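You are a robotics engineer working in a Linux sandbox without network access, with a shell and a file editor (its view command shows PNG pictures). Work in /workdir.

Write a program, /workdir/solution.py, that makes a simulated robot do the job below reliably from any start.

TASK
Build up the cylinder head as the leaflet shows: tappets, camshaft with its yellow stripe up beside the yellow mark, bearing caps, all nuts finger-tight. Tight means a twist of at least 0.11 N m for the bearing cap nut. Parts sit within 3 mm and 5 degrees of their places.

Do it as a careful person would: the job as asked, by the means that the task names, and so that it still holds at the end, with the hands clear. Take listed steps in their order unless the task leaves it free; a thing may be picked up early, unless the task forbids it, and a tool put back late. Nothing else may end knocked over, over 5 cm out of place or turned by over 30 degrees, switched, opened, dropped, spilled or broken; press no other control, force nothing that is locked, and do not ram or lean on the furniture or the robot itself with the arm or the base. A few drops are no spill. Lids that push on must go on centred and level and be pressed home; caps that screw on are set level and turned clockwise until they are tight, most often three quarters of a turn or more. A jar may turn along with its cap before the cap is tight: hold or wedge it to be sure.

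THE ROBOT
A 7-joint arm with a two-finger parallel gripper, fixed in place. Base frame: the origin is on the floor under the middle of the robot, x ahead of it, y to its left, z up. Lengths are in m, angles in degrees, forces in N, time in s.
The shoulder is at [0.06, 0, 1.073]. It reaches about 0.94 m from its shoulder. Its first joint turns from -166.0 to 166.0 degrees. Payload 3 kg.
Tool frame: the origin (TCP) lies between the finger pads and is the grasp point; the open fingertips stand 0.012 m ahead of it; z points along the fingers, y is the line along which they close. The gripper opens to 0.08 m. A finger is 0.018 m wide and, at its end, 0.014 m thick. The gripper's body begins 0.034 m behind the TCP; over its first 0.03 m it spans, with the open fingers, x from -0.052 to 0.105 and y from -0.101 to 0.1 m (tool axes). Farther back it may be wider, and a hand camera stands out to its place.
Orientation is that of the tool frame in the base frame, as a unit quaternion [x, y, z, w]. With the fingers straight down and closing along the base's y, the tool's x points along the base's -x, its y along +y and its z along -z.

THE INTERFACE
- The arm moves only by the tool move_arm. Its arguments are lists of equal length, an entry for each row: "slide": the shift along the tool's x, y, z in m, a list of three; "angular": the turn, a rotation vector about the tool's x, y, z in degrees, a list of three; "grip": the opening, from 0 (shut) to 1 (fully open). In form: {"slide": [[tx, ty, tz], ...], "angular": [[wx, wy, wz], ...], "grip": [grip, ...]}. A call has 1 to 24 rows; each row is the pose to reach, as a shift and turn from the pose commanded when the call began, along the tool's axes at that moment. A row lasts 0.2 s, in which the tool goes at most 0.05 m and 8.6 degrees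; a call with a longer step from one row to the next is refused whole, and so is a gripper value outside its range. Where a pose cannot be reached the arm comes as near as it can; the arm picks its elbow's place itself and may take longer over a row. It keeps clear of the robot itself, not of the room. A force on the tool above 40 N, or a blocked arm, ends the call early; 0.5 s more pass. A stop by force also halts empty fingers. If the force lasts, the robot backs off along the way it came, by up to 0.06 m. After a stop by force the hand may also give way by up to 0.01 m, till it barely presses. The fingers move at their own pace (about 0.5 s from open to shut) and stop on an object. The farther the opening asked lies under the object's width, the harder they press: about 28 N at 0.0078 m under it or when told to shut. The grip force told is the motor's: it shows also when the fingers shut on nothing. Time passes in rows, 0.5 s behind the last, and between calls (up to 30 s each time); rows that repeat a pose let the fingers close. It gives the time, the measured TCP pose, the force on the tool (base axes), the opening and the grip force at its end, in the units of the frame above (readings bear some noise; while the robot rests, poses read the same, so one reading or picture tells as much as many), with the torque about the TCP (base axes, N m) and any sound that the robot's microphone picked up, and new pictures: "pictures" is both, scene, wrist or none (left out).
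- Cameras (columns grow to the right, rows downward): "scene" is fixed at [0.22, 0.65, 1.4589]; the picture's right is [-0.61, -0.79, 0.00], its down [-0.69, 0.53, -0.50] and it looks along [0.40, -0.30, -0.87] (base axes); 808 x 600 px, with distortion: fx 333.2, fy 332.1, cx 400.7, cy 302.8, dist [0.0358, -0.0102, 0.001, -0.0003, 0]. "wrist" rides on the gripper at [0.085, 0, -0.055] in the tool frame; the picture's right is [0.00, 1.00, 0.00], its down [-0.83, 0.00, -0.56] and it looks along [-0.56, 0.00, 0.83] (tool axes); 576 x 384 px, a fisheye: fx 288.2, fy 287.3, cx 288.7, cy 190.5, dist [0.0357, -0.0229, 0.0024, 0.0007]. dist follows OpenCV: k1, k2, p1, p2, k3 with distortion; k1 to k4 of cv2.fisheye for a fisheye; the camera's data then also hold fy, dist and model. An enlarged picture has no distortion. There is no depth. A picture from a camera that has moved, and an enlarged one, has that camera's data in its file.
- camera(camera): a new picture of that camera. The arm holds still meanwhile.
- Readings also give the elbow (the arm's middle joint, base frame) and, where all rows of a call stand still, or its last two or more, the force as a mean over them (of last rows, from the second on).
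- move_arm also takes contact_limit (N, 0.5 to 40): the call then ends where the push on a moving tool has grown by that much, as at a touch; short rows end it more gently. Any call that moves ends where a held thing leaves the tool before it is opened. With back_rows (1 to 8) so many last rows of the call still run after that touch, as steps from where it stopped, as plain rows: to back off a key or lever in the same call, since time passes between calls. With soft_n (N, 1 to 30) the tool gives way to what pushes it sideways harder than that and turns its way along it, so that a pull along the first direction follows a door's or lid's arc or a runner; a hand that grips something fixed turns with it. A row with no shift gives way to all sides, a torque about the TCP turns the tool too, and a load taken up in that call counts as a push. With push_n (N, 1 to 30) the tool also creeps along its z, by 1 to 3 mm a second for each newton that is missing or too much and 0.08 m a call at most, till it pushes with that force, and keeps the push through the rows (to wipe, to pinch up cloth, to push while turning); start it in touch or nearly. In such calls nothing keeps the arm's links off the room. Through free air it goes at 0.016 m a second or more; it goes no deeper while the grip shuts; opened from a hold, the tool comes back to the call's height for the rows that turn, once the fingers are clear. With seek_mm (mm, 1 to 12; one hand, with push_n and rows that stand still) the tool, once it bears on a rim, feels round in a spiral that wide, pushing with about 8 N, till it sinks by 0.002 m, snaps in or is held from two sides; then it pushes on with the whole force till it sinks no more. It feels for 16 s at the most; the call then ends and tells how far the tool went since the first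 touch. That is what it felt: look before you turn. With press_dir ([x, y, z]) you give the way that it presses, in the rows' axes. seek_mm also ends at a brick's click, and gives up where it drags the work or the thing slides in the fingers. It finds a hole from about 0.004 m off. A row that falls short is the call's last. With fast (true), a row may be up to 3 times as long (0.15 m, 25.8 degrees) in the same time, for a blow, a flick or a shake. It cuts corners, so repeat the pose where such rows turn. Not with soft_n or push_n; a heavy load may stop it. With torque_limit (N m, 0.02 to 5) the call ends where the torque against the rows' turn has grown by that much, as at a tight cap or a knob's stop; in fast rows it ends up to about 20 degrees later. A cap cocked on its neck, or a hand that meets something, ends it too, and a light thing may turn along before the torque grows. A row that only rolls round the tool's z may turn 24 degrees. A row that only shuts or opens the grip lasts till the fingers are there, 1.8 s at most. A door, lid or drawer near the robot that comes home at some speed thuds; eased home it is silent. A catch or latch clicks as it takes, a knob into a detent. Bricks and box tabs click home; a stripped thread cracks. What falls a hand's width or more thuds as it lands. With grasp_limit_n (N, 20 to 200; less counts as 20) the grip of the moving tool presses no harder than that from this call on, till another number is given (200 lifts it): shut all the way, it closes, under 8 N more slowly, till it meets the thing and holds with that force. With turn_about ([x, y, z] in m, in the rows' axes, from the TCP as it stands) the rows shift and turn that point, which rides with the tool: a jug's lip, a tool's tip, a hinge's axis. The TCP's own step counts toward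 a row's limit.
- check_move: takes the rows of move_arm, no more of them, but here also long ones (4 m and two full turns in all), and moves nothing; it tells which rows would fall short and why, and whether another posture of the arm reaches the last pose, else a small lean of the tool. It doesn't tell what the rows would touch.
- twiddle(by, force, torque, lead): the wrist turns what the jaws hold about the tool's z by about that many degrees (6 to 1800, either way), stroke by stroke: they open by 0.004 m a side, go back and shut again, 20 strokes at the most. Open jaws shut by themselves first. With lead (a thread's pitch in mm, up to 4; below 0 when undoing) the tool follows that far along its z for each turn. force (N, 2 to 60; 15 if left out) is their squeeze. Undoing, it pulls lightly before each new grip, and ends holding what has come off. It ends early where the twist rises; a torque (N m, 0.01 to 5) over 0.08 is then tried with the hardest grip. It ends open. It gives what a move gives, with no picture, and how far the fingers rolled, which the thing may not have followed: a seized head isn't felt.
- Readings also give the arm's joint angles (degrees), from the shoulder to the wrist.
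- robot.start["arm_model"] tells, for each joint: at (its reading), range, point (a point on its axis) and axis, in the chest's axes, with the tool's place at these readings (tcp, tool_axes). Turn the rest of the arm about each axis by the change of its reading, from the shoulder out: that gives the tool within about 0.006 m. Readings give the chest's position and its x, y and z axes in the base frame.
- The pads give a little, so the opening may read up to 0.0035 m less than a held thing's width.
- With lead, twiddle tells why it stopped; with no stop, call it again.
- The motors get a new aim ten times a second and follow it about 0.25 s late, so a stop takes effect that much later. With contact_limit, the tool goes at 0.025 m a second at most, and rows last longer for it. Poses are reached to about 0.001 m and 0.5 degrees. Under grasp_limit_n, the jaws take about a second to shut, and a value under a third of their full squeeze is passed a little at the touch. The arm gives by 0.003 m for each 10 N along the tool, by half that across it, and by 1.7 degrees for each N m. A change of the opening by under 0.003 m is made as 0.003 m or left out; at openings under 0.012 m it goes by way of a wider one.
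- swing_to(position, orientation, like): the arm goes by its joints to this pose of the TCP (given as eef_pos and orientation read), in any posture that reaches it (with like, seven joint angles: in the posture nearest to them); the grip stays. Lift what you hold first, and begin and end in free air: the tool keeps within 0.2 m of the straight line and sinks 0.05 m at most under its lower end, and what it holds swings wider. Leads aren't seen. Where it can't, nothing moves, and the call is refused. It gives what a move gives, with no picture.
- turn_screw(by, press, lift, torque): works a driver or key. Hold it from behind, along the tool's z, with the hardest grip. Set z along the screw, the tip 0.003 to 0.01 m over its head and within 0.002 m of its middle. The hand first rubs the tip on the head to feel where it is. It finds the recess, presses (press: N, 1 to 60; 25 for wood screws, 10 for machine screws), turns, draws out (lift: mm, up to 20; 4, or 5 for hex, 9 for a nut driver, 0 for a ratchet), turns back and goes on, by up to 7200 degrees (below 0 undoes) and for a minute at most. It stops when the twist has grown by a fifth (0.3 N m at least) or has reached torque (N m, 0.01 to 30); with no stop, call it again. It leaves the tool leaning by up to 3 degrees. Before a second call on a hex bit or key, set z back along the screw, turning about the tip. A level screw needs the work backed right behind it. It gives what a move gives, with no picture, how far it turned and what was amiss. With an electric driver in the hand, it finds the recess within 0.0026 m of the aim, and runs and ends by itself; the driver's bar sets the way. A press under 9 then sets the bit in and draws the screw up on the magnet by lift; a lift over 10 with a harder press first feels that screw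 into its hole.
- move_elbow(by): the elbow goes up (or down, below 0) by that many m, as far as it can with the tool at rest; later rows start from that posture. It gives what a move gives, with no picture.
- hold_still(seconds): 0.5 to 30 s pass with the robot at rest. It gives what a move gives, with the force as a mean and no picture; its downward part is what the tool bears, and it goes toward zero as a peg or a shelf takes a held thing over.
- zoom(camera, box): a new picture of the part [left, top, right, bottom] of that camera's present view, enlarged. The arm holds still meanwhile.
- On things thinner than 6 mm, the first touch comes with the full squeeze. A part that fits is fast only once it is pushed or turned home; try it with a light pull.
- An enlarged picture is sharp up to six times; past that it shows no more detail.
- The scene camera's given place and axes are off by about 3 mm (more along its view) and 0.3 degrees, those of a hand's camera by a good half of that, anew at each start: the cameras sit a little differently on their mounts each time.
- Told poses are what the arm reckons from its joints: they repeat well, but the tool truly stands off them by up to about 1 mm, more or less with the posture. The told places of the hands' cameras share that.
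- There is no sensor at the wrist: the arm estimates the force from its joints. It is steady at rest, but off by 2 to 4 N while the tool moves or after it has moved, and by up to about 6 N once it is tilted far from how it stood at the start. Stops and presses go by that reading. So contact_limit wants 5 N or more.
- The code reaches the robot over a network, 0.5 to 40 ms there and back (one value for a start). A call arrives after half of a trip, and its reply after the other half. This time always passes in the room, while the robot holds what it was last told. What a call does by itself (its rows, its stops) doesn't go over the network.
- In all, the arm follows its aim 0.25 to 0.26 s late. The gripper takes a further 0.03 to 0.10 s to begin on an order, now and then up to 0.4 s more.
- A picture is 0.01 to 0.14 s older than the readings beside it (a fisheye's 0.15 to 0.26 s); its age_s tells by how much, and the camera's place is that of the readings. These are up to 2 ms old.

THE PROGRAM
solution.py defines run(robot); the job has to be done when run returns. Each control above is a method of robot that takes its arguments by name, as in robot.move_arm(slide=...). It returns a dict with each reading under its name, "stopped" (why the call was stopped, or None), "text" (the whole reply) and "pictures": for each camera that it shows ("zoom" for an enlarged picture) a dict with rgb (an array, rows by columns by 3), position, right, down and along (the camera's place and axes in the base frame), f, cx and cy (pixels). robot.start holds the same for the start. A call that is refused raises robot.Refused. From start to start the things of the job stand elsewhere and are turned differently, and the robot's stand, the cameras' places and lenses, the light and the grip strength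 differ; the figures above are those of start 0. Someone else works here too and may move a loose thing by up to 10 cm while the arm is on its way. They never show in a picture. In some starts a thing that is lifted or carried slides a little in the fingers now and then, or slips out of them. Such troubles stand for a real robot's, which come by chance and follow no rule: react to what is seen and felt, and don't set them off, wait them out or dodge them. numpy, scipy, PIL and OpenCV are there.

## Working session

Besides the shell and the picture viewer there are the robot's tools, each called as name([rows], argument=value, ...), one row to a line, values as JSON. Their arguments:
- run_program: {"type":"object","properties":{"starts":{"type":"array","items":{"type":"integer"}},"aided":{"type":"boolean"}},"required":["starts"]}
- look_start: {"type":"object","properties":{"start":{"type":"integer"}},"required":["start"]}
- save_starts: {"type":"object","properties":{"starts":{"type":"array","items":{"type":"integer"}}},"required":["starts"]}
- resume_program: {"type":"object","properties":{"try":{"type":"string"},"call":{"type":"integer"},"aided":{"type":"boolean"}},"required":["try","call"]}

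Start 0 reads:
time_s: 0.0
eef_pos: [0.403, 0.0813, 1.0916]
orientation: [0.0, 1.0, 0.0, 0.002]
wrist_force: [0.0, 0.0, 0.0]
moment: [0.0, 0.0, 0.0]
width: 0.0801
gripper_force: 0.0
joint angles: [12.5, -36.4, 0.8, 150.0, 0.4, 66.3, 13.0]
elbow: [-0.0581, -0.0249, 1.3761]
chest position: [0.0, 0.0001, 1.0729]
chest axes: [[1.0, 0.0, 0.0], [0.0, 1.0, 0.0], [0.0, 0.0, 1.0]]
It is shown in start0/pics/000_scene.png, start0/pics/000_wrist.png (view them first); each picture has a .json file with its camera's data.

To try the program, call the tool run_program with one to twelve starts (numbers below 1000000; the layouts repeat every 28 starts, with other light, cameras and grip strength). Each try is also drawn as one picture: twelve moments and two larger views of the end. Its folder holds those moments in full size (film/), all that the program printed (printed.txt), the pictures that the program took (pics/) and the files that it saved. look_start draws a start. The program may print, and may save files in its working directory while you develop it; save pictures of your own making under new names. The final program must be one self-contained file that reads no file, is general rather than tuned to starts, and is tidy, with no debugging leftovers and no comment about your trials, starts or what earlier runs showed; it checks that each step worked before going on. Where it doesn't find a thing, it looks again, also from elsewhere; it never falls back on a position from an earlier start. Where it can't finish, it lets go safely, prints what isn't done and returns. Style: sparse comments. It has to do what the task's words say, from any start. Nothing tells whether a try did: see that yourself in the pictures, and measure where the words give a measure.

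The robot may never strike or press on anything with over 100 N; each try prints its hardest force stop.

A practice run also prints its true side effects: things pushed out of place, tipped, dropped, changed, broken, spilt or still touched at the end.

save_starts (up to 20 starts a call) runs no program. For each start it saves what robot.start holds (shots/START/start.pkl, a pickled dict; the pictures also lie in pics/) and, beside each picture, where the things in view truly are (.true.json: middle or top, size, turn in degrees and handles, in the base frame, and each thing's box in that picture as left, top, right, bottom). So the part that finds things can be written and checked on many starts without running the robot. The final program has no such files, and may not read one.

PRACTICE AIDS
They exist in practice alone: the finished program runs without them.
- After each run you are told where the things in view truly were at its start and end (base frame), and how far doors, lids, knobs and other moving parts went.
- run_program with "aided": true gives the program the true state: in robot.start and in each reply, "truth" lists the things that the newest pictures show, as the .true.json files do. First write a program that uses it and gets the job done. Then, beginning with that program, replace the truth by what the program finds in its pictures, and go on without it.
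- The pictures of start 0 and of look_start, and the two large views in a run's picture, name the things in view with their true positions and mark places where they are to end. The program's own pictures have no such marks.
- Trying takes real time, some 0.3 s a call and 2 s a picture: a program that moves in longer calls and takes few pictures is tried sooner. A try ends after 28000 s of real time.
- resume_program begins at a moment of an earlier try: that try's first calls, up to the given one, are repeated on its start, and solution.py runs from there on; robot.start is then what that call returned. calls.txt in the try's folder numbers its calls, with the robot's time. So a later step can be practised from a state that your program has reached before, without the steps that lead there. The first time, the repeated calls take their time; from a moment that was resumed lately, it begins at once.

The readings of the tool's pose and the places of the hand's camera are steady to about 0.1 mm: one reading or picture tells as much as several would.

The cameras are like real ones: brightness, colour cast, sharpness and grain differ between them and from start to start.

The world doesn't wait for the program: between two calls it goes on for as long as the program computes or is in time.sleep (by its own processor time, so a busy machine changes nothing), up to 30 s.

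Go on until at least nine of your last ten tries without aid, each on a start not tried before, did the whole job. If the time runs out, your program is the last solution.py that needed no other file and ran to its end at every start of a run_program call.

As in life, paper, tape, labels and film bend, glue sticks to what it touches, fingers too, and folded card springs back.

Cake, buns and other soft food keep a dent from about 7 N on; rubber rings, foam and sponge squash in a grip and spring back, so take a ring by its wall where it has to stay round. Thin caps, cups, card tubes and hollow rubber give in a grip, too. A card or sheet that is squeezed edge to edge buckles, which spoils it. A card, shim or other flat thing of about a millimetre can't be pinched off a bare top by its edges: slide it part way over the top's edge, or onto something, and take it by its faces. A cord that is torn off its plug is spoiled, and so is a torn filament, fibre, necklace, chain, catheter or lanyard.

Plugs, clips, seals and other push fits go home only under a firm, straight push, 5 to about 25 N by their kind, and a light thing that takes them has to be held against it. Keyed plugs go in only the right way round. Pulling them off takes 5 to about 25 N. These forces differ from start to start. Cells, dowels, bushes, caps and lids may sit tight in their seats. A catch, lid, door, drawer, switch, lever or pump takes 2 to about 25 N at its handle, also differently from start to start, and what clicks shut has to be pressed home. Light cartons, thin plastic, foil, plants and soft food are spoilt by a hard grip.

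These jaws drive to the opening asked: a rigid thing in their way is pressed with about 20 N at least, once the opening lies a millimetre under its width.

```bash
cd /workdir; ls -laR . | head -50; cat start0/pics/*.json; nproc; free -g; python3 -V; pip list 2>/dev/null | head -50
```

```text
.:
total 16
drwxr-xr-x  4 agent agent 4096 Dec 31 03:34 .
drwxr-xr-x 22 root  root  4096 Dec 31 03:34 ..
drwxr-xr-x  2 agent agent 4096 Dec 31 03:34 pics
drwxr-xr-x  3 agent agent 4096 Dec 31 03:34 start0

./pics:
total 8
drwxr-xr-x 2 agent agent 4096 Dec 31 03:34 .
drwxr-xr-x 4 agent agent 4096 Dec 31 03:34 ..

./start0:
total 12
drwxr-xr-x 3 agent agent 4096 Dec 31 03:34 .
drwxr-xr-x 4 agent agent 4096 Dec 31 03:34 ..
drwxr-xr-x 2 agent agent 4096 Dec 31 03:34 pics

./start0/pics:
total 904
drwxr-xr-x 2 agent agent   4096 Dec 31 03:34 .
drwxr-xr-x 3 agent agent   4096 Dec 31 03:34 ..
-rw-r--r-- 1 agent agent    273 Jan  1  1970 000_scene.json
-rw-r--r-- 1 agent agent 615256 Jan  1  1970 000_scene.png
-rw-r--r-- 1 agent agent    271 Jan  1  1970 000_wrist.json
-rw-r--r-- 1 agent agent 287628 Jan  1  1970 000_wrist.png
{"position": [0.22, 0.65, 1.4589], "right": [-0.6074, -0.7944, 0.0], "down": [-0.6891, 0.5269, -0.4976], "along": [0.3953, -0.3022, -0.8674], "f": 333.2, "cx": 400.7, "cy": 302.8, "fy": 332.1, "dist": [0.0358, -0.0102, 0.001, -0.0003, 0], "model": "radial", "age_s": 0.091}{"position": [0.317, 0.0813, 1.1463], "right": [0.0003, 1.0, -0.0006], "down": [0.8248, 0.0002, 0.5653], "along": [0.5653, -0.0006, -0.8249], "f": 288.2, "cx": 288.7, "cy": 190.5, "fy": 287.3, "dist": [0.0357, -0.0229, 0.0024, 0.0007], "model": "fisheye", "age_s": 0.229}2
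               total        used        free      shared  buff/cache   available
Mem:               3           0           3           0           0           3
Swap:              0           0           0
Python 3.13.15
```

View /workdir/start0/pics/000_scene.png

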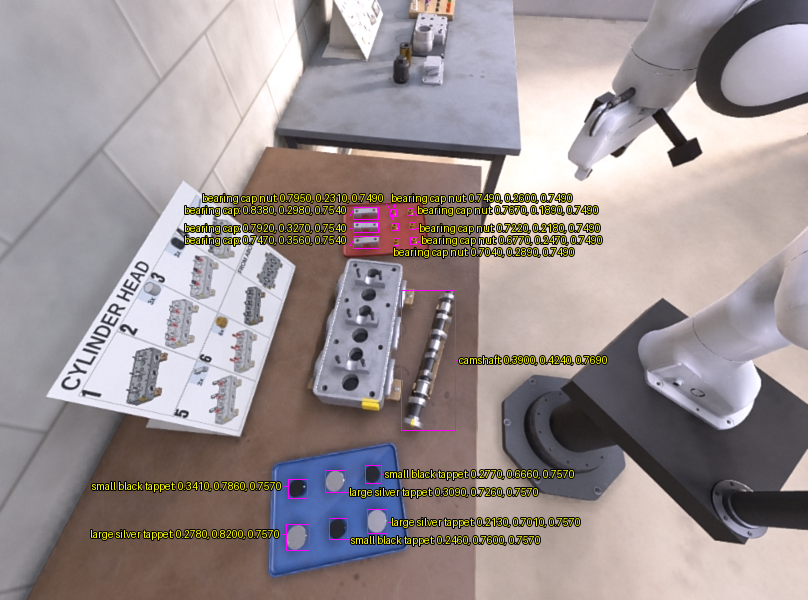

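View /workdir/start0/pics/000_wrist.png

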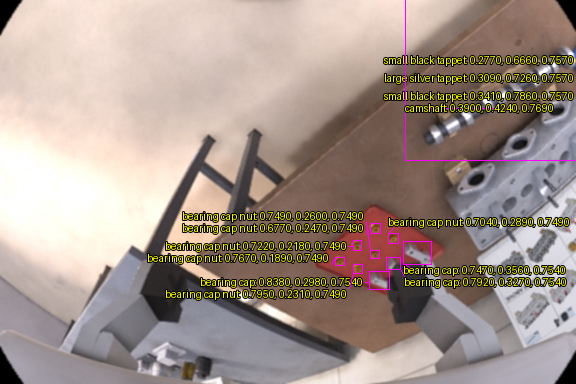

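save_starts(starts=[0,1,2,3,4,5,6,7,8,9,10,11,12,13])

```text
shots/0: start.pkl, pics/000_scene.true.json, pics/000_wrist.true.json
shots/1: start.pkl, pics/000_scene.true.json, pics/000_wrist.true.json
shots/2: start.pkl, pics/000_scene.true.json, pics/000_wrist.true.json
shots/3: start.pkl, pics/000_scene.true.json, pics/000_wrist.true.json
shots/4: start.pkl, pics/000_scene.true.json, pics/000_wrist.true.json
shots/5: start.pkl, pics/000_scene.true.json, pics/000_wrist.true.json
shots/6: start.pkl, pics/000_scene.true.json, pics/000_wrist.true.json
shots/7: start.pkl, pics/000_scene.true.json, pics/000_wrist.true.json
shots/8: start.pkl, pics/000_scene.true.json, pics/000_wrist.true.json
shots/9: start.pkl, pics/000_scene.true.json, pics/000_wrist.true.json
shots/10: start.pkl, pics/000_scene.true.json, pics/000_wrist.true.json
shots/11: start.pkl, pics/000_scene.true.json, pics/000_wrist.true.json
shots/12: start.pkl, pics/000_scene.true.json, pics/000_wrist.true.json
shots/13: start.pkl, pics/000_scene.true.json, pics/000_wrist.true.json
```

look_start(start=1)

```text
time_s: 0.0
eef_pos: [0.3725, 0.3798, 1.1327]
orientation: [-0.001, 1.0, 0.0, 0.0]
wrist_force: [0.0, 0.0, 0.0]
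moment: [0.0, 0.0, 0.0]
width: 0.08
gripper_force: 0.0
joint angles: [49.7, -11.9, 0.8, 122.8, 0.2, 69.1, 50.3]
elbow: [0.069, 0.0129, 1.3991]
chest position: [0.0001, -0.0, 1.073]
chest axes: [[1.0, 0.0, 0.0], [0.0, 1.0, 0.0], [0.0, 0.0, 1.0]]
pictures: runs/002_start1/pics/000_scene.png, runs/002_start1/pics/000_wrist.png
```

```bash
cd /workdir; ls -R shots/0 runs; cat shots/0/pics/000_scene.true.json; python3 -c "
import pickle
s=pickle.load(open('shots/0/start.pkl','rb'))
for k,v in s.items():
    if k=='pictures':
        for c,p in v.items():
            print(c,{a:(b.shape if a=='rgb' else b) for a,b in p.items()})
    else: print(k,v)
"; python3 -c "import numpy,scipy,cv2,PIL;print(numpy.__version__,scipy.__version__,cv2.__version__,PIL.__version__)"; python3 -c "import matplotlib"
```

```text
runs:
002_start1

runs/002_start1:
pics

runs/002_start1/pics:
000_scene.json
000_scene.png
000_wrist.json
000_wrist.png

shots/0:
pics
start.pkl

shots/0/pics:
000_scene.json
000_scene.png
000_scene.true.json
000_wrist.json
000_wrist.png
000_wrist.true.json
{"time_s": 0.0, "things": [{"name": "large silver tappet", "centre": [0.213, 0.701, 0.757], "size": [0.033, 0.033, 0.026], "yaw": -28.0, "tilt": 0, "foot_top_z": [0.744, 0.77], "box": [367, 509, 387, 533]}, {"name": "small black tappet", "centre": [0.277, 0.666, 0.757], "size": [0.028, 0.028, 0.026], "yaw": -28.0, "tilt": 0, "foot_top_z": [0.744, 0.77], "box": [365, 465, 381, 483]}, {"name": "large silver tappet", "centre": [0.309, 0.726, 0.757], "size": [0.033, 0.033, 0.026], "yaw": -28.0, "tilt": 0, "foot_top_z": [0.744, 0.77], "box": [325, 470, 345, 492]}, {"name": "small black tappet", "centre": [0.246, 0.76, 0.757], "size": [0.028, 0.028, 0.026], "yaw": -28.0, "tilt": 0, "foot_top_z": [0.744, 0.77], "box": [329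, 518, 347, 539]}, {"name": "large silver tappet", "centre": [0.278, 0.82, 0.757], "size": [0.033, 0.033, 0.026], "yaw": -28.0, "tilt": 0, "foot_top_z": [0.744, 0.77], "box": [286, 524, 309, 550]}, {"name": "small black tappet", "centre": [0.341, 0.786, 0.757], "size": [0.028, 0.028, 0.026], "yaw": -28.0, "tilt": 0, "foot_top_z": [0.744, 0.77], "box": [288, 479, 307, 498]}, {"name": "camshaft", "centre": [0.39, 0.424, 0.769], "size": [0.325, 0.044, 0.044], "yaw": -55.0, "tilt": 0, "foot_top_z": [0.747, 0.791], "box": [401, 290, 455, 430]}, {"name": "bearing cap", "centre": [0.747, 0.356, 0.754], "size": [0.018, 0.068, 0.02], "yaw": -31.0, "tilt": 0, "foot_top_z": [0.744, 0.764], "box": [353, 236, 379, 248]}, {"name": "bearing cap", "centre": [0.792, 0.327, 0.754], "size": [0.018, 0.068, 0.02], "yaw": -36.0, "tilt": 0, "foot_top_z": [0.744, 0.764], "box": [353, 222, 378, 232]}, {"name": "bearing cap", "centre": [0.838, 0.298, 0.754], "size": [0.018, 0.068, 0.02], "yaw": -32.0, "tilt": 0, "foot_top_z": [0.744, 0.764], "box": [353, 207, 378, 219]}, {"name": "bearing cap nut", "centre": [0.704, 0.289, 0.749], "size": [0.016, 0.016, 0.011], "yaw": -33.0, "tilt": 0, "foot_top_z": [0.744, 0.755], "box": [393, 238, 399, 245]}, {"name": "bearing cap nut", "centre": [0.677, 0.247, 0.749], "size": [0.016, 0.016, 0.011], "yaw": -24.0, "tilt": 0, "foot_top_z": [0.744, 0.755], "box": [410, 237, 417, 244]}, {"name": "bearing cap nut", "centre": [0.749, 0.26, 0.749], "size": [0.016, 0.016, 0.011], "yaw": -16.0, "tilt": 0, "foot_top_z": [0.744, 0.755], "box": [391, 223, 398, 230]}, {"name": "bearing cap nut", "centre": [0.722, 0.218, 0.749], "size": [0.016, 0.016, 0.011], "yaw": -7.0, "tilt": 0, "foot_top_z": [0.744, 0.755], "box": [409, 222, 415, 229]}, {"name": "bearing cap nut", "centre":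 [0.795, 0.231, 0.749], "size": [0.016, 0.016, 0.011], "yaw": 1.0, "tilt": 0, "foot_top_z": [0.744, 0.755], "box": [390, 209, 396, 216]}, {"name": "bearing cap nut", "centre": [0.767, 0.189, 0.749], "size": [0.016, 0.016, 0.011], "yaw": 10.0, "tilt": 0, "foot_top_z": [0.744, 0.755], "box": [407, 208, 413, 215]}]}stopped None
text time_s: 0.0
eef_pos: [0.403, 0.0813, 1.0916]
orientation: [0.0, 1.0, 0.0, 0.002]
wrist_force: [0.0, 0.0, 0.0]
moment: [0.0, 0.0, 0.0]
width: 0.0801
gripper_force: 0.0
joint angles: [12.5, -36.4, 0.8, 150.0, 0.4, 66.3, 13.0]
elbow: [-0.0581, -0.0249, 1.3761]
chest position: [0.0, 0.0001, 1.0729]
chest axes: [[1.0, 0.0, 0.0], [0.0, 1.0, 0.0], [0.0, 0.0, 1.0]]
time_s 0.0
eef_pos [0.403, 0.0813, 1.0916]
orientation [0.0, 1.0, 0.0, 0.002]
wrist_force [0.0, 0.0, 0.0]
moment [0.0, 0.0, 0.0]
width 0.0801
gripper_force 0.0
joint angles [12.5, -36.4, 0.8, 150.0, 0.4, 66.3, 13.0]
elbow [-0.0581, -0.0249, 1.3761]
chest position [0.0, 0.0001, 1.0729]
chest axes [[1.0, 0.0, 0.0], [0.0, 1.0, 0.0], [0.0, 0.0, 1.0]]
scene {'position': array([0.22  , 0.65  , 1.4589]), 'right': array([-0.6074, -0.7944,  0.    ]), 'down': array([-0.6891,  0.5269, -0.4976]), 'along': array([ 0.3953, -0.3022, -0.8674]), 'f': 333.2, 'cx': 400.7, 'cy': 302.8, 'fy': 332.1, 'dist': array([ 0.0358, -0.0102,  0.001 , -0.0003,  0.    ]), 'model': 'radial', 'age_s': 0.091, 'rgb': (600, 808, 3)}
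wrist {'position': array([0.317 , 0.0813, 1.1463]), 'right': array([ 3.e-04,  1.e+00, -6.e-04]), 'down': array([8.248e-01, 2.000e-04, 5.653e-01]), 'along': array([ 5.653e-01, -6.000e-04, -8.249e-01]), 'f': 288.2, 'cx': 288.7, 'cy': 190.5, 'fy': 287.3, 'dist': array([ 0.0357, -0.0229,  0.0024,  0.0007]), 'model': 'fisheye', 'age_s': 0.229, 'rgb': (384, 576, 3)}
arm_model {'at': [12.52, -36.4, 0.77, 149.96, 0.42, 66.27, 12.99], 'range': [[-164.0, 164.0], [-99.0, 99.0], [-164.0, 164.0], [6.0, 174.0], [-164.0, 164.0], [-33.0, 179.0], [-209.0, 119.0]], 'point': [[0.06, 0.0, 0.0], [0.06, 0.0, 0.0], [-0.1231, -0.0407, 0.2543], [-0.0585, -0.0252, 0.3033], [0.3165, 0.0617, 0.2254], [0.3165, 0.0617, 0.2254], [0.4026, 0.0814, 0.1187]], 'axis': [[0.0, 0.0, 1.0], [-0.2168, 0.9762, 0.0], [-0.5793, -0.1287, 0.8049], [-0.2274, 0.9738, -0.008], [0.8934, 0.2053, -0.3997], [-0.2245, 0.9745, -0.0012], [0.0032, -0.0006, -1.0]], 'slides': [False, False, False, False, False, False, False], 'tcp': [0.403, 0.0814, 0.0187], 'tool_axes': [[-1.0, 0.0003, -0.0031], [0.0003, 1.0, -0.0006], [0.0032, -0.0006, -1.0]]}
2.3.5 1.16.1 4.12.0 12.3.0Traceback (most recent call last):
  File "<string>", line 1, in <module>
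    import matplotlib
ModuleNotFoundError: No module named 'matplotlib'
```

View /workdir/runs/002_start1/pics/000_scene.png

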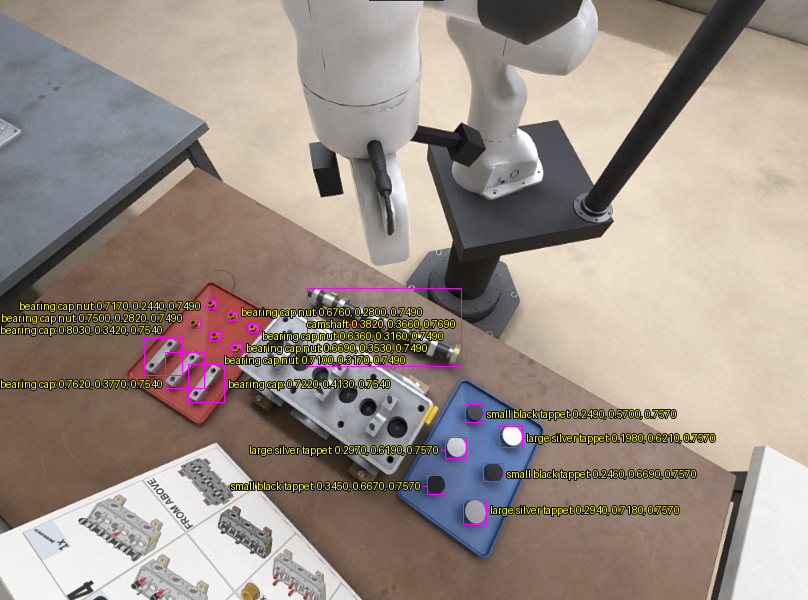

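save_starts(starts=[14,15,16,17,18,19,20,21,22,23,24,25,26,27])

```text
shots/14: start.pkl, pics/000_scene.true.json, pics/000_wrist.true.json
shots/15: start.pkl, pics/000_scene.true.json, pics/000_wrist.true.json
shots/16: start.pkl, pics/000_scene.true.json, pics/000_wrist.true.json
shots/17: start.pkl, pics/000_scene.true.json, pics/000_wrist.true.json
shots/18: start.pkl, pics/000_scene.true.json, pics/000_wrist.true.json
shots/19: start.pkl, pics/000_scene.true.json, pics/000_wrist.true.json
shots/20: start.pkl, pics/000_scene.true.json, pics/000_wrist.true.json
shots/21: start.pkl, pics/000_scene.true.json, pics/000_wrist.true.json
shots/22: start.pkl, pics/000_scene.true.json, pics/000_wrist.true.json
shots/23: start.pkl, pics/000_scene.true.json, pics/000_wrist.true.json
shots/24: start.pkl, pics/000_scene.true.json, pics/000_wrist.true.json
shots/25: start.pkl, pics/000_scene.true.json, pics/000_wrist.true.json
shots/26: start.pkl, pics/000_scene.true.json, pics/000_wrist.true.json
shots/27: start.pkl, pics/000_scene.true.json, pics/000_wrist.true.json
```

```bash
cd /workdir; mkdir -p v; cat > mont.py <<'E'
import pickle,numpy as np,cv2,json
for g in range(0,28,7):
    pass
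ims=[]
for i in range(28):
    s=pickle.load(open(f'shots/{i}/start.pkl','rb'))
    im=cv2.resize(s['pictures']['scene']['rgb'],(538,400),interpolation=cv2.INTER_AREA)[:,:,::-1].copy()
    cv2.putText(im,str(i),(5,25),0,1,(0,0,255),2)
    ims.append(im)
    t=json.load(open(f'shots/{i}/pics/000_scene.true.json'))['things']
    from collections import Counter
    c=Counter(x['name'] for x in t)
    cam=[x for x in t if x['name']=='camshaft']
    print(i,s['pictures']['scene']['rgb'].shape,s['pictures']['scene']['position'],s['pictures']['scene']['f'],s['eef_pos'],s['chest position'],list(c.values()),cam[0]['centre'] if cam else None,cam[0]['yaw'] if cam else None, cam[0]['size'] if cam else None)
for k in range(0,28,9):
    b=ims[k:k+9]
    while len(b)<9:b.append(np.zeros_like(ims[0]))
    cv2.imwrite(f'v/m{k}.png',np.vstack([np.hstack(b[j:j+3]) for j in (0,3,6)]))
E
python3 mont.py
```

```text
0 (600, 808, 3) [0.22   0.65   1.4589] 333.2 [0.403, 0.0813, 1.0916] [0.0, 0.0001, 1.0729] [3, 3, 1, 3, 6] [0.39, 0.424, 0.769] -55.0 [0.325, 0.044, 0.044]
1 (600, 808, 3) [0.4   0.65  1.459] 375.9 [0.3725, 0.3798, 1.1327] [0.0001, -0.0, 1.073] [3, 3, 1, 3, 6] [0.382, 0.366, 0.769] -37.0 [0.325, 0.044, 0.044]
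2 (600, 808, 3) [ 0.4    -0.5     1.2989] 307.1 [0.4214, -0.1719, 1.0827] [-0.0001, 0.0001, 1.0729] [3, 3, 1, 3, 6] [0.55, 0.049, 0.769] -92.0 [0.325, 0.044, 0.044]
3 (600, 808, 3) [0.4   0.5   1.459] 375.7 [0.0376, 0.4018, 1.0495] [-0.0, -0.0002, 1.073] [3, 3, 1, 3, 6] [0.206, 0.323, 0.769] -45.0 [0.325, 0.044, 0.044]
4 (600, 808, 3) [ 0.22   -0.65    1.4589] 404.1 [0.4774, 0.1743, 1.1134] [-0.0002, -0.0002, 1.0729] [3, 3, 1, 3, 6] [0.3, 0.317, 0.769] -49.0 [0.325, 0.044, 0.044]
5 (600, 808, 3) [ 0.22  -0.65   1.459] 337.3 [0.4032, 0.1, 1.1107] [0.0002, 0.0001, 1.0729] [3, 3, 1, 3, 6] [0.454, 0.1, 0.769] -85.0 [0.325, 0.044, 0.044]
6 (600, 808, 3) [0.4   0.5   1.459] 352.4 [0.4408, 0.2749, 1.0748] [0.0, -0.0, 1.0731] [3, 3, 1, 3, 6] [0.332, 0.27, 0.769] -53.0 [0.325, 0.044, 0.044]
7 (600, 808, 3) [0.22   0.65   1.4589] 342.0 [0.1422, 0.3504, 1.1254] [0.0002, 0.0001, 1.0729] [3, 3, 1, 3, 6] [0.443, 0.385, 0.769] -40.0 [0.325, 0.044, 0.044]
8 (600, 808, 3) [ 0.4    -0.65    1.4589] 402.2 [0.1645, 0.3446, 1.0451] [0.0001, -0.0001, 1.0731] [3, 3, 1, 3, 6] [0.224, 0.307, 0.769] -39.0 [0.325, 0.044, 0.044]
9 (600, 808, 3) [0.05  0.65  1.299] 287.7 [0.4056, 0.2659, 1.0432] [-0.0, 0.0001, 1.0731] [3, 3, 1, 3, 6] [0.379, 0.392, 0.769] -35.0 [0.325, 0.044, 0.044]
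10 (600, 808, 3) [0.05   0.5    1.2989] 282.6 [0.4979, 0.2457, 1.1285] [-0.0001, 0.0, 1.0729] [3, 3, 1, 3, 6] [0.414, 0.409, 0.769] -41.0 [0.325, 0.044, 0.044]
11 (600, 808, 3) [0.4   0.65  1.459] 309.3 [0.1734, 0.5237, 1.0549] [-0.0, -0.0001, 1.0731] [3, 3, 1, 3, 6] [0.249, 0.337, 0.769] -46.0 [0.325, 0.044, 0.044]
12 (600, 808, 3) [0.05  0.65  1.459] 273.9 [0.5049, 0.0662, 1.0923] [0.0001, 0.0, 1.0729] [3, 3, 1, 3, 6] [0.369, 0.33, 0.769] -35.0 [0.325, 0.044, 0.044]
13 (600, 808, 3) [ 0.4    -0.65    1.4589] 310.5 [0.3677, 0.3872, 1.0612] [0.0001, -0.0001, 1.0729] [3, 3, 1, 3, 6] [0.427, 0.17, 0.769] -94.0 [0.325, 0.044, 0.044]
14 (600, 808, 3) [ 0.22  -0.65   1.459] 334.7 [0.1683, 0.521, 1.1035] [0.0001, 0.0, 1.073] [3, 3, 1, 3, 5, 1] [0.298, 0.424, 0.769] -44.0 [0.325, 0.044, 0.044]
15 (600, 808, 3) [0.4   0.5   1.459] 323.6 [0.3669, 0.0996, 1.1008] [0.0002, 0.0001, 1.0732] [3, 3, 1, 3, 6] [0.328, 0.391, 0.769] -35.0 [0.325, 0.044, 0.044]
16 (600, 808, 3) [ 0.22   -0.5     1.4589] 328.4 [0.3855, 0.4058, 1.0698] [-0.0, 0.0001, 1.073] [3, 3, 1, 3, 6] [0.301, 0.454, 0.769] -52.0 [0.325, 0.044, 0.044]
17 (600, 808, 3) [ 0.22   -0.65    1.4589] 354.3 [0.3814, 0.2995, 1.0907] [-0.0, -0.0001, 1.0731] [3, 3, 1, 3, 6] [0.237, 0.438, 0.769] -49.0 [0.325, 0.044, 0.044]
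18 (600, 808, 3) [0.05  0.65  1.459] 328.8 [0.4592, 0.1118, 1.0451] [0.0001, -0.0, 1.0729] [3, 3, 1, 3, 6] [0.263, 0.382, 0.769] -45.0 [0.325, 0.044, 0.044]
19 (600, 808, 3) [0.05  0.5   1.459] 348.1 [0.3537, 0.1767, 1.0966] [-0.0, -0.0002, 1.073] [3, 3, 1, 3, 6] [0.277, 0.425, 0.769] -42.0 [0.325, 0.044, 0.044]
20 (600, 808, 3) [0.05  0.5   1.299] 273.9 [0.3198, 0.3159, 1.1166] [-0.0001, 0.0001, 1.073] [3, 3, 1, 3, 6] [0.274, 0.328, 0.769] -43.0 [0.325, 0.044, 0.044]
21 (600, 808, 3) [0.4   0.65  1.459] 325.0 [0.2779, 0.3804, 1.0447] [-0.0002, -0.0001, 1.0729] [3, 3, 1, 3, 6] [0.205, 0.335, 0.769] -40.0 [0.325, 0.044, 0.044]
22 (600, 808, 3) [ 0.4    -0.65    1.4589] 311.7 [0.2722, 0.4749, 1.1337] [0.0, 0.0001, 1.073] [3, 3, 1, 3, 6] [0.352, 0.232, 0.769] -43.0 [0.325, 0.044, 0.044]
23 (600, 808, 3) [ 0.4   -0.5    1.459] 310.9 [0.1781, 0.4809, 1.1003] [-0.0001, 0.0002, 1.0732] [3, 3, 1, 3, 6] [0.375, 0.284, 0.769] -35.0 [0.325, 0.044, 0.044]
24 (600, 808, 3) [ 0.05   -0.5     1.4589] 412.6 [0.5077, 0.1924, 1.0471] [-0.0002, -0.0001, 1.0731] [3, 3, 1, 3, 6] [0.391, 0.357, 0.769] -52.0 [0.325, 0.044, 0.044]
25 (600, 808, 3) [0.05  0.65  1.299] 290.3 [0.3714, 0.3345, 1.0672] [0.0, -0.0, 1.0729] [3, 3, 1, 3, 6] [0.332, 0.302, 0.769] -47.0 [0.325, 0.044, 0.044]
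26 (600, 808, 3) [0.22  0.65  1.459] 326.5 [0.2967, -0.2575, 1.1365] [0.0, -0.0002, 1.0729] [3, 3, 1, 3, 2] [0.546, 0.138, 0.769] -78.0 [0.325, 0.044, 0.044]
27 (600, 808, 3) [0.05  0.65  1.459] 360.7 [0.3874, 0.0908, 1.094] [-0.0001, 0.0001, 1.0729] [3, 3, 1, 3, 6] [0.323, 0.292, 0.769] -48.0 [0.325, 0.044, 0.044]
```

View /workdir/v/m0.png

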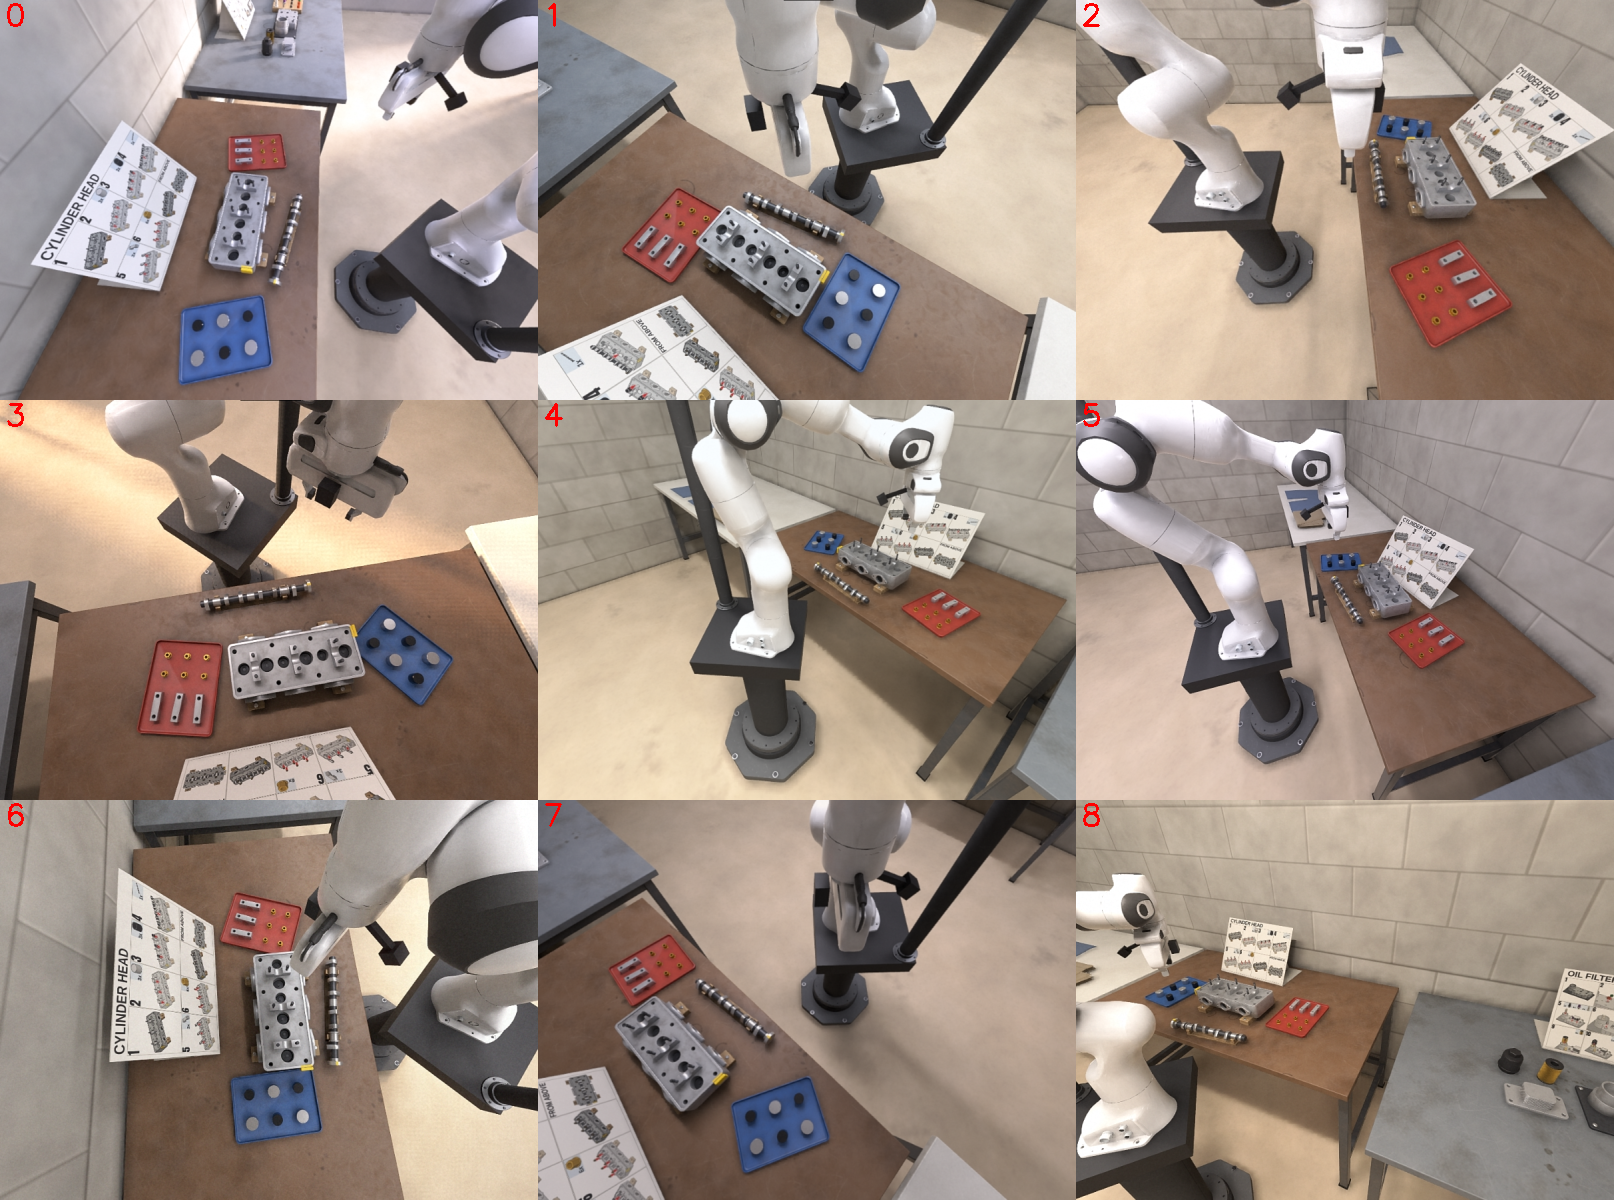

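View /workdir/v/m9.png

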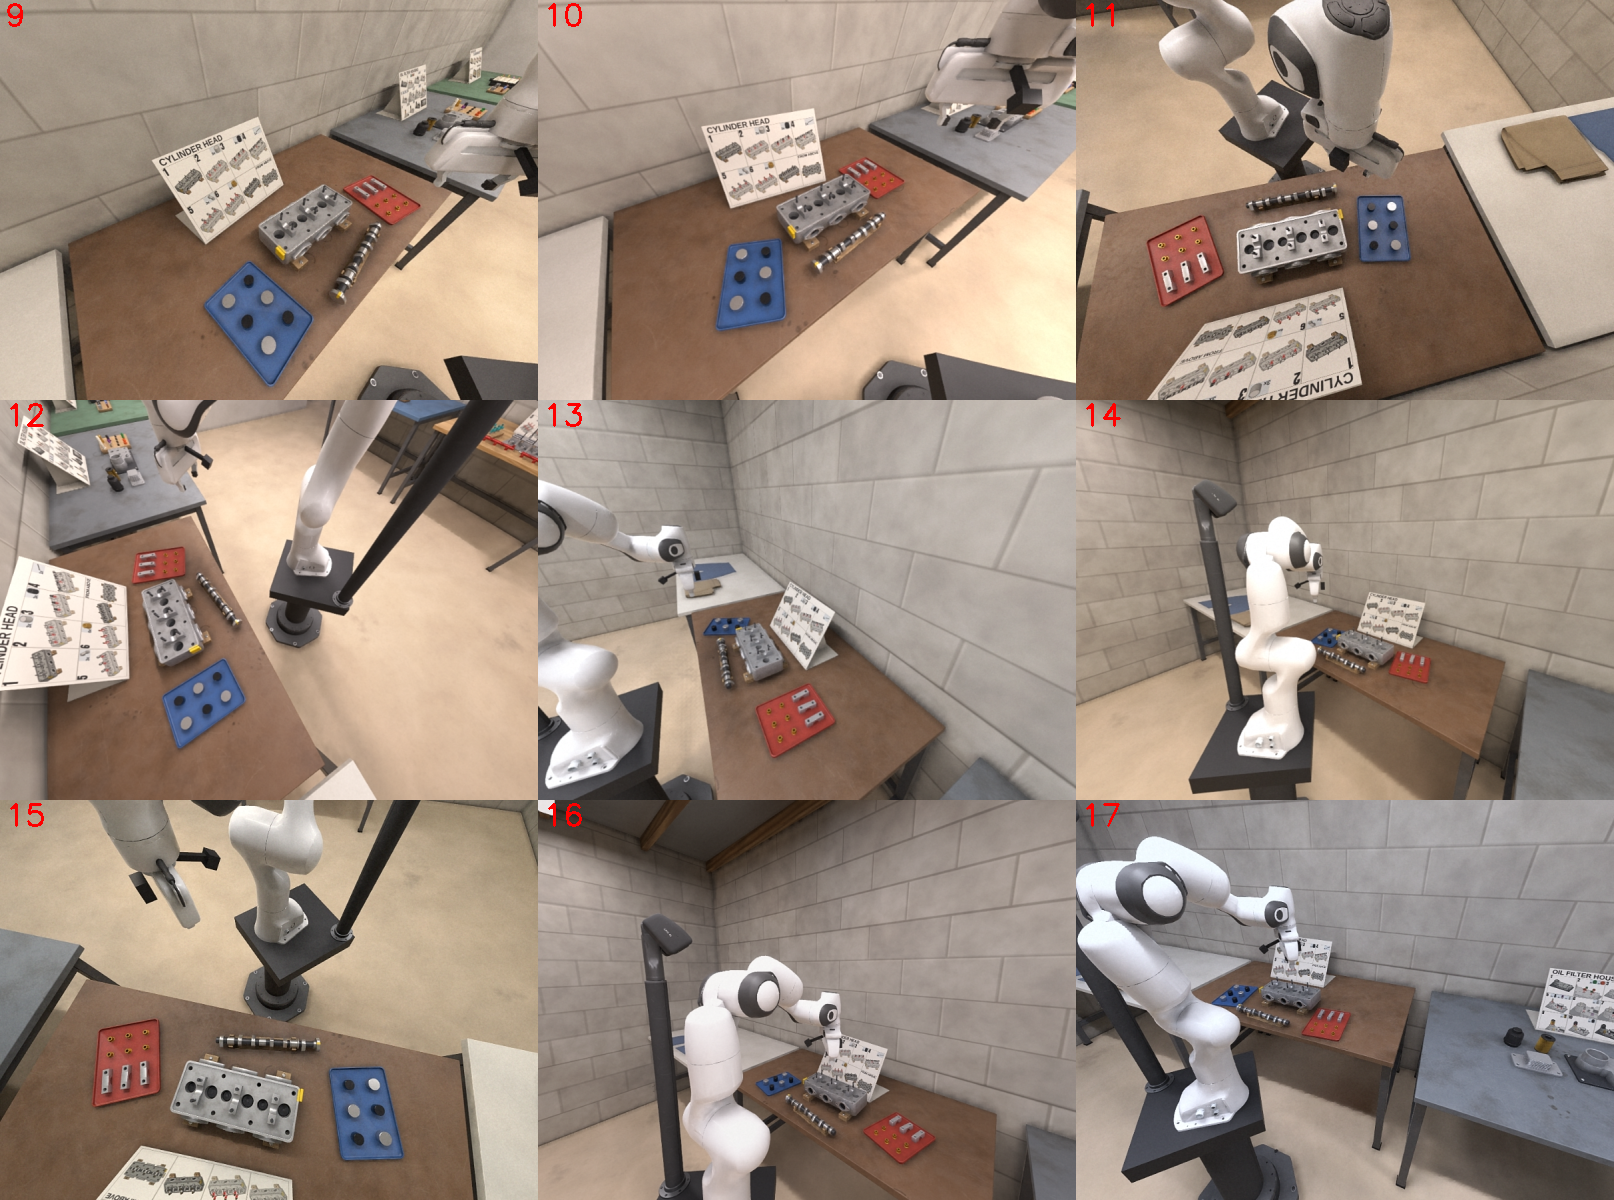

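View /workdir/v/m18.png

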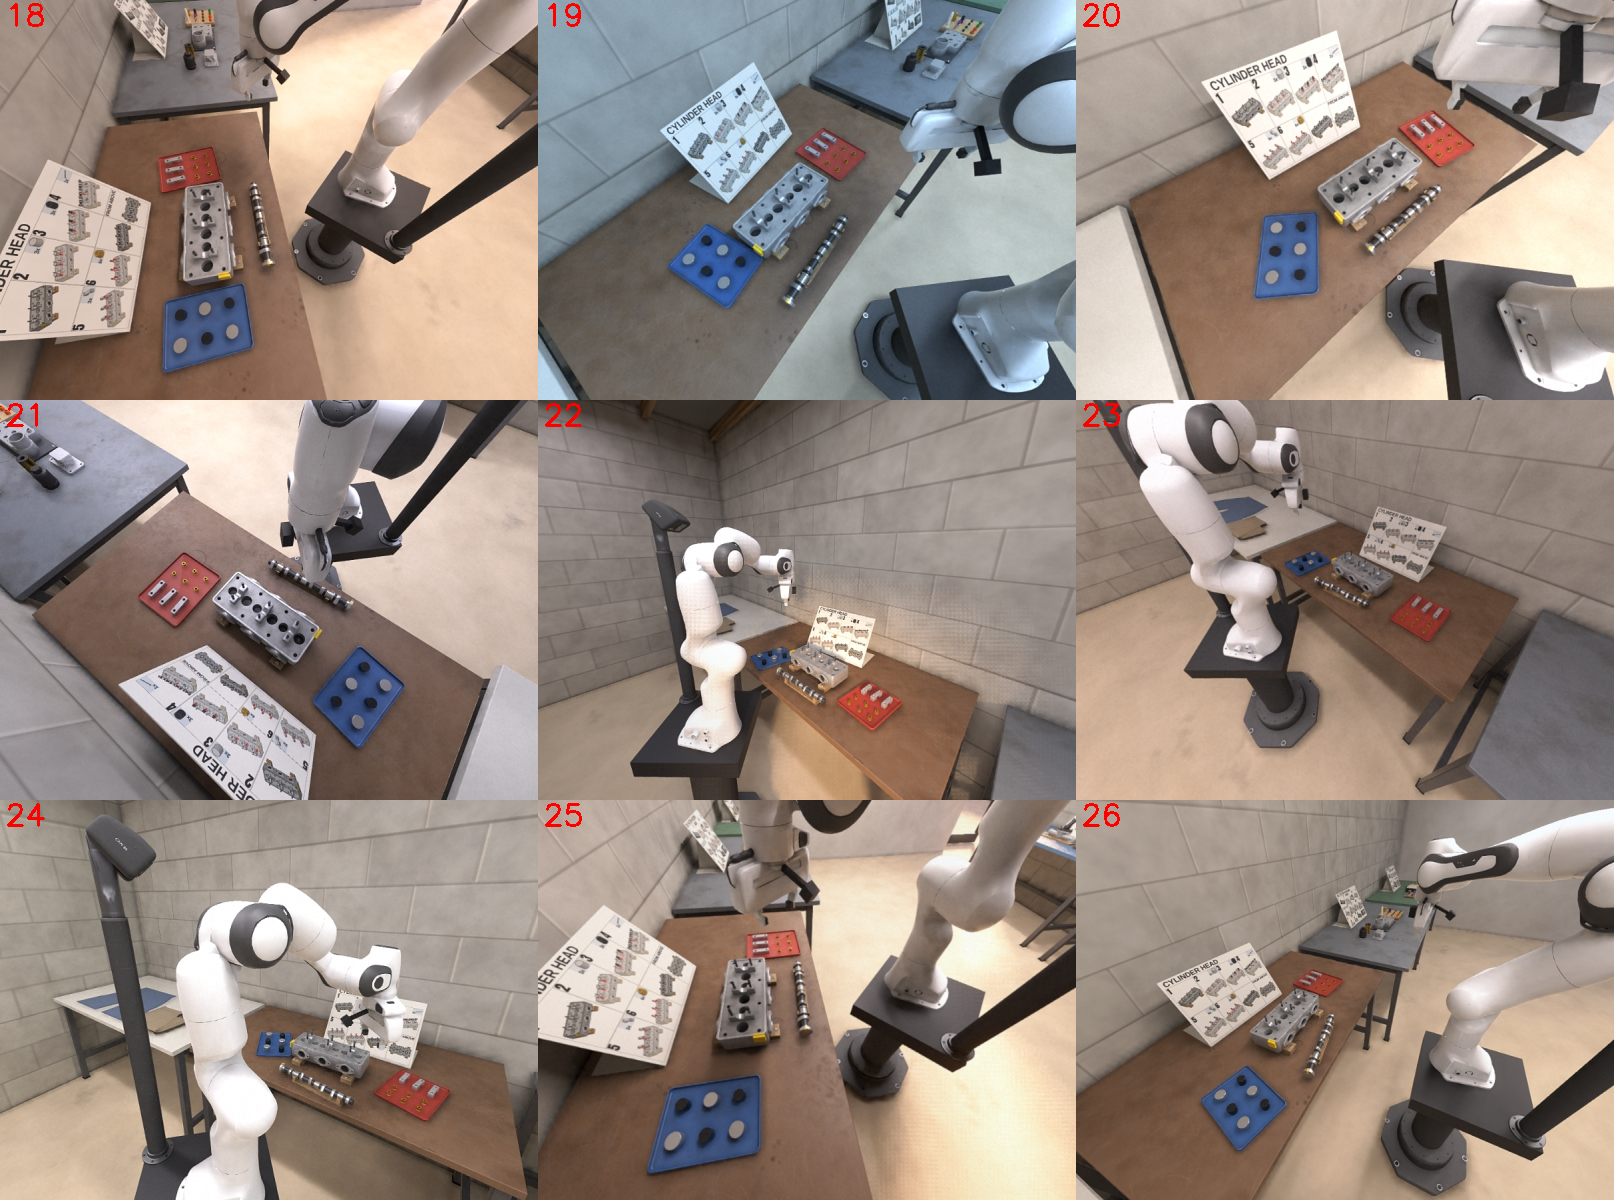

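```bash
cd /workdir; cat > solution.py <<'E'
import numpy as np, pickle, cv2
from scipy.spatial.transform import Rotation as Rot

def down(yaw, tilt=0):
    R0=np.array([[-1,0,0],[0,1,0],[0,0,-1.]])
    return Rot.from_euler('z',yaw,degrees=True).as_matrix()@R0@Rot.from_euler('y',tilt,degrees=True).as_matrix()

class A:
    def __init__(s,robot):
        s.r=robot; s.last=robot.start; s.g=1.0; s.n=0
    def pose(s):
        return np.array(s.last['eef_pos']), Rot.from_quat(s.last['orientation']).as_matrix()
    def go(s,p,R,**k):
        p0,R0=s.pose()
        d=R0.T@(np.array(p)-p0); w=Rot.from_matrix(R0.T@R).as_rotvec(degrees=True)
        n=int(max(1,np.ceil(np.linalg.norm(d)/0.045),np.ceil(np.linalg.norm(w)/8)))
        assert n<=24
        f=np.arange(1,n+1)/n
        s.last=s.r.move_arm(slide=[list(map(float,d*a)) for a in f],angular=[list(map(float,w*a)) for a in f],grip=[s.g]*n,**k)
        print(s.last['text'])
    def zoom(s,name,box,cam='wrist'):
        r=s.r.zoom(camera=cam,box=box)
        p=r['pictures']['zoom']
        print(name,{a:(b.shape if a=='rgb' else b) for a,b in p.items()})
        pickle.dump(r,open(name+'.pkl','wb'))
        cv2.imwrite(name+'.png',p['rgb'][:,:,::-1])
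    def cam(s,name,cam='wrist'):
        r=s.r.camera(camera=cam)
        pickle.dump(r,open(name+'.pkl','wb'))
        print(r['text'], r.get('truth'))
        cv2.imwrite(name+'.png',r['pictures'][cam]['rgb'][:,:,::-1])

def run(robot):
    a=A(robot)
    print([m for m in dir(robot) if not m.startswith('_')])
    print(robot.start.get('truth'))
    a.go([0.5,0.48,1.08],down(45,0))
    a.cam('x_a')
    a.zoom('x_a1',[144,96,432,288])
    a.go([0.5,0.52,1.05],down(45,-25))
    a.cam('x_b')
    a.zoom('x_b1',[144,96,432,288])
    a.go([0.55,0.58,1.05],down(45,34))
    a.cam('x_c')
    a.zoom('x_c1',[144,96,432,288])
    a.zoom('x_c2',[240,160,336,224])
    a.zoom('x_c3',[200,100,392,292])
    a.zoom('x_s',[40,180,300,440],'scene')
E
```

```text
(no output)
```

run_program(starts=[0], aided=true)

```text
start 0: the program ran to its end; ended at 6 s after 12 calls; force stops 0; side effects: none; picture: runs/004_start0/film.png
truly, at the start (base frame, m): large silver tappet middle [0.213, 0.701, 0.757], turned -28.0 degrees; small black tappet middle [0.277, 0.666, 0.757], turned -28.0 degrees; large silver tappet middle [0.309, 0.726, 0.757], turned -28.0 degrees; small black tappet middle [0.246, 0.76, 0.757], turned -28.0 degrees; large silver tappet middle [0.278, 0.82, 0.757], turned -28.0 degrees; small black tappet middle [0.341, 0.786, 0.757], turned -28.0 degrees; camshaft middle [0.39, 0.424, 0.769], turned -55.0 degrees; bearing cap middle [0.747, 0.356, 0.754], turned -31.0 degrees; bearing cap middle [0.792, 0.327, 0.754], turned -36.0 degrees; bearing cap middle [0.838, 0.298, 0.754], turned -32.0 degrees; bearing cap nut middle [0.704, 0.289, 0.749], turned -33.0 degrees; bearing cap nut middle [0.677, 0.247, 0.749], turned -24.0 degrees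; bearing cap nut middle [0.749, 0.26, 0.749], turned -16.0 degrees; bearing cap nut middle [0.722, 0.218, 0.749], turned -7.0 degrees; bearing cap nut middle [0.795, 0.231, 0.749], turned 1.0 degrees; bearing cap nut middle [0.767, 0.189, 0.749], turned 10.0 degrees
truly, at the end (base frame, m): large silver tappet middle [0.213, 0.701, 0.757], turned -28.0 degrees; small black tappet middle [0.277, 0.666, 0.757], turned -28.0 degrees; large silver tappet middle [0.309, 0.726, 0.757], turned -28.0 degrees; small black tappet middle [0.246, 0.76, 0.757], turned -28.0 degrees; large silver tappet middle [0.278, 0.82, 0.757], turned -28.0 degrees; small black tappet middle [0.341, 0.786, 0.757], turned -28.0 degrees; camshaft middle [0.39, 0.424, 0.769], turned -55.0 degrees; bearing cap middle [0.747, 0.356, 0.754], turned -31.0 degrees; bearing cap middle [0.792, 0.327, 0.754], turned -36.0 degrees; bearing cap middle [0.838, 0.298, 0.754], turned -32.0 degrees; bearing cap nut middle [0.704, 0.289, 0.749], turned -33.0 degrees; bearing cap nut middle [0.677, 0.247, 0.749], turned -24.0 degrees; bearing cap nut middle [0.749, 0.26, 0.749], turned -16.0 degrees; bearing cap nut middle [0.722, 0.218, 0.749], turned -7.0 degrees; bearing cap nut middle [0.795, 0.231, 0.749], turned 1.0 degrees; bearing cap nut middle [0.767, 0.189, 0.749], turned 10.0 degrees
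me': 'camshaft', 'centre': [0.39, 0.424, 0.769], 'size': [0.325, 0.044, 0.044], 'yaw': -55.0, 'tilt': 0, 'foot_top_z': [0.747, 0.791]}, {'name': 'bearing cap', 'centre': [0.747, 0.356, 0.754], 'size': [0.018, 0.068, 0.02], 'yaw': -31.0, 'tilt': 0, 'foot_top_z': [0.744, 0.764]}, {'name': 'bearing cap', 'centre': [0.792, 0.327, 0.754], 'size': [0.018, 0.068, 0.02], 'yaw': -36.0, 'tilt': 0, 'foot_top_z': [0.744, 0.764]}, {'name': 'bearing cap', 'centre': [0.838, 0.298, 0.754], 'size': [0.018, 0.068, 0.02], 'yaw': -32.0, 'tilt': 0, 'foot_top_z': [0.744, 0.764]}, {'name': 'bearing cap nut', 'centre': [0.704, 0.289, 0.749], 'size': [0.016, 0.016, 0.011], 'yaw': -33.0, 'tilt': 0, 'foot_top_z': [0.744, 0.755]}, {'name': 'bearing cap nut', 'centre': [0.677, 0.247, 0.749], 'size': [0.016, 0.016, 0.011], 'yaw': -24.0, 'tilt': 0, 'foot_top_z': [0.744, 0.755]}, {'name': 'bearing cap nut', 'centre': [0.749, 0.26, 0.749], 'size': [0.016, 0.016, 0.011], 'yaw': -16.0, 'tilt': 0, 'foot_top_z': [0.744, 0.755]}, {'name': 'bearing cap nut', 'centre': [0.722, 0.218, 0.749], 'size': [0.016, 0.016, 0.011], 'yaw': -7.0, 'tilt': 0, 'foot_top_z': [0.744, 0.755]}, {'name': 'bearing cap nut', 'centre': [0.795, 0.231, 0.749], 'size': [0.016, 0.016, 0.011], 'yaw': 1.0, 'tilt': 0, 'foot_top_z': [0.744, 0.755]}, {'name': 'bearing cap nut', 'centre': [0.767, 0.189, 0.749], 'size': [0.016, 0.016, 0.011], 'yaw': 10.0, 'tilt': 0, 'foot_top_z': [0.744, 0.755]}]
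x_c1 {'position': array([0.4807, 0.5078, 1.1227]), 'right': array([-7.061e-01,  7.081e-01,  1.000e-04]), 'down': array([0.6582, 0.6562, 0.3692]), 'along': array([ 0.2613,  0.2607, -0.9294]), 'f': 511.0, 'cx': 289.5, 'cy': 284.6, 'age_s': 0.234, 'rgb': (576, 576, 3)}
x_c2 {'position': array([0.4807, 0.5078, 1.1226]), 'right': array([-0.7061,  0.7081,  0.    ]), 'down': array([0.6582, 0.6562, 0.369 ]), 'along': array([ 0.2612,  0.2606, -0.9295]), 'f': 1707.6, 'cx': 292.0, 'cy': 278.6, 'age_s': 0.23, 'rgb': (576, 576, 3)}
x_c3 {'position': array([0.4807, 0.5078, 1.1225]), 'right': array([-7.061e-01,  7.081e-01, -1.000e-04]), 'down': array([0.6582, 0.6563, 0.3689]), 'along': array([ 0.2612,  0.2604, -0.9295]), 'f': 798.3, 'cx': 264.3, 'cy': 270.2, 'age_s': 0.237, 'rgb': (576, 576, 3)}
x_s {'position': array([0.22  , 0.65  , 1.4589]), 'right': array([-0.6074, -0.7944,  0.    ]), 'down': array([-0.6891,  0.5269, -0.4976]), 'along': array([ 0.3953, -0.3022, -0.8674]), 'f': 776.5, 'cx': 929.0, 'cy': 285.2, 'age_s': 0.038, 'rgb': (603, 808, 3)}
```

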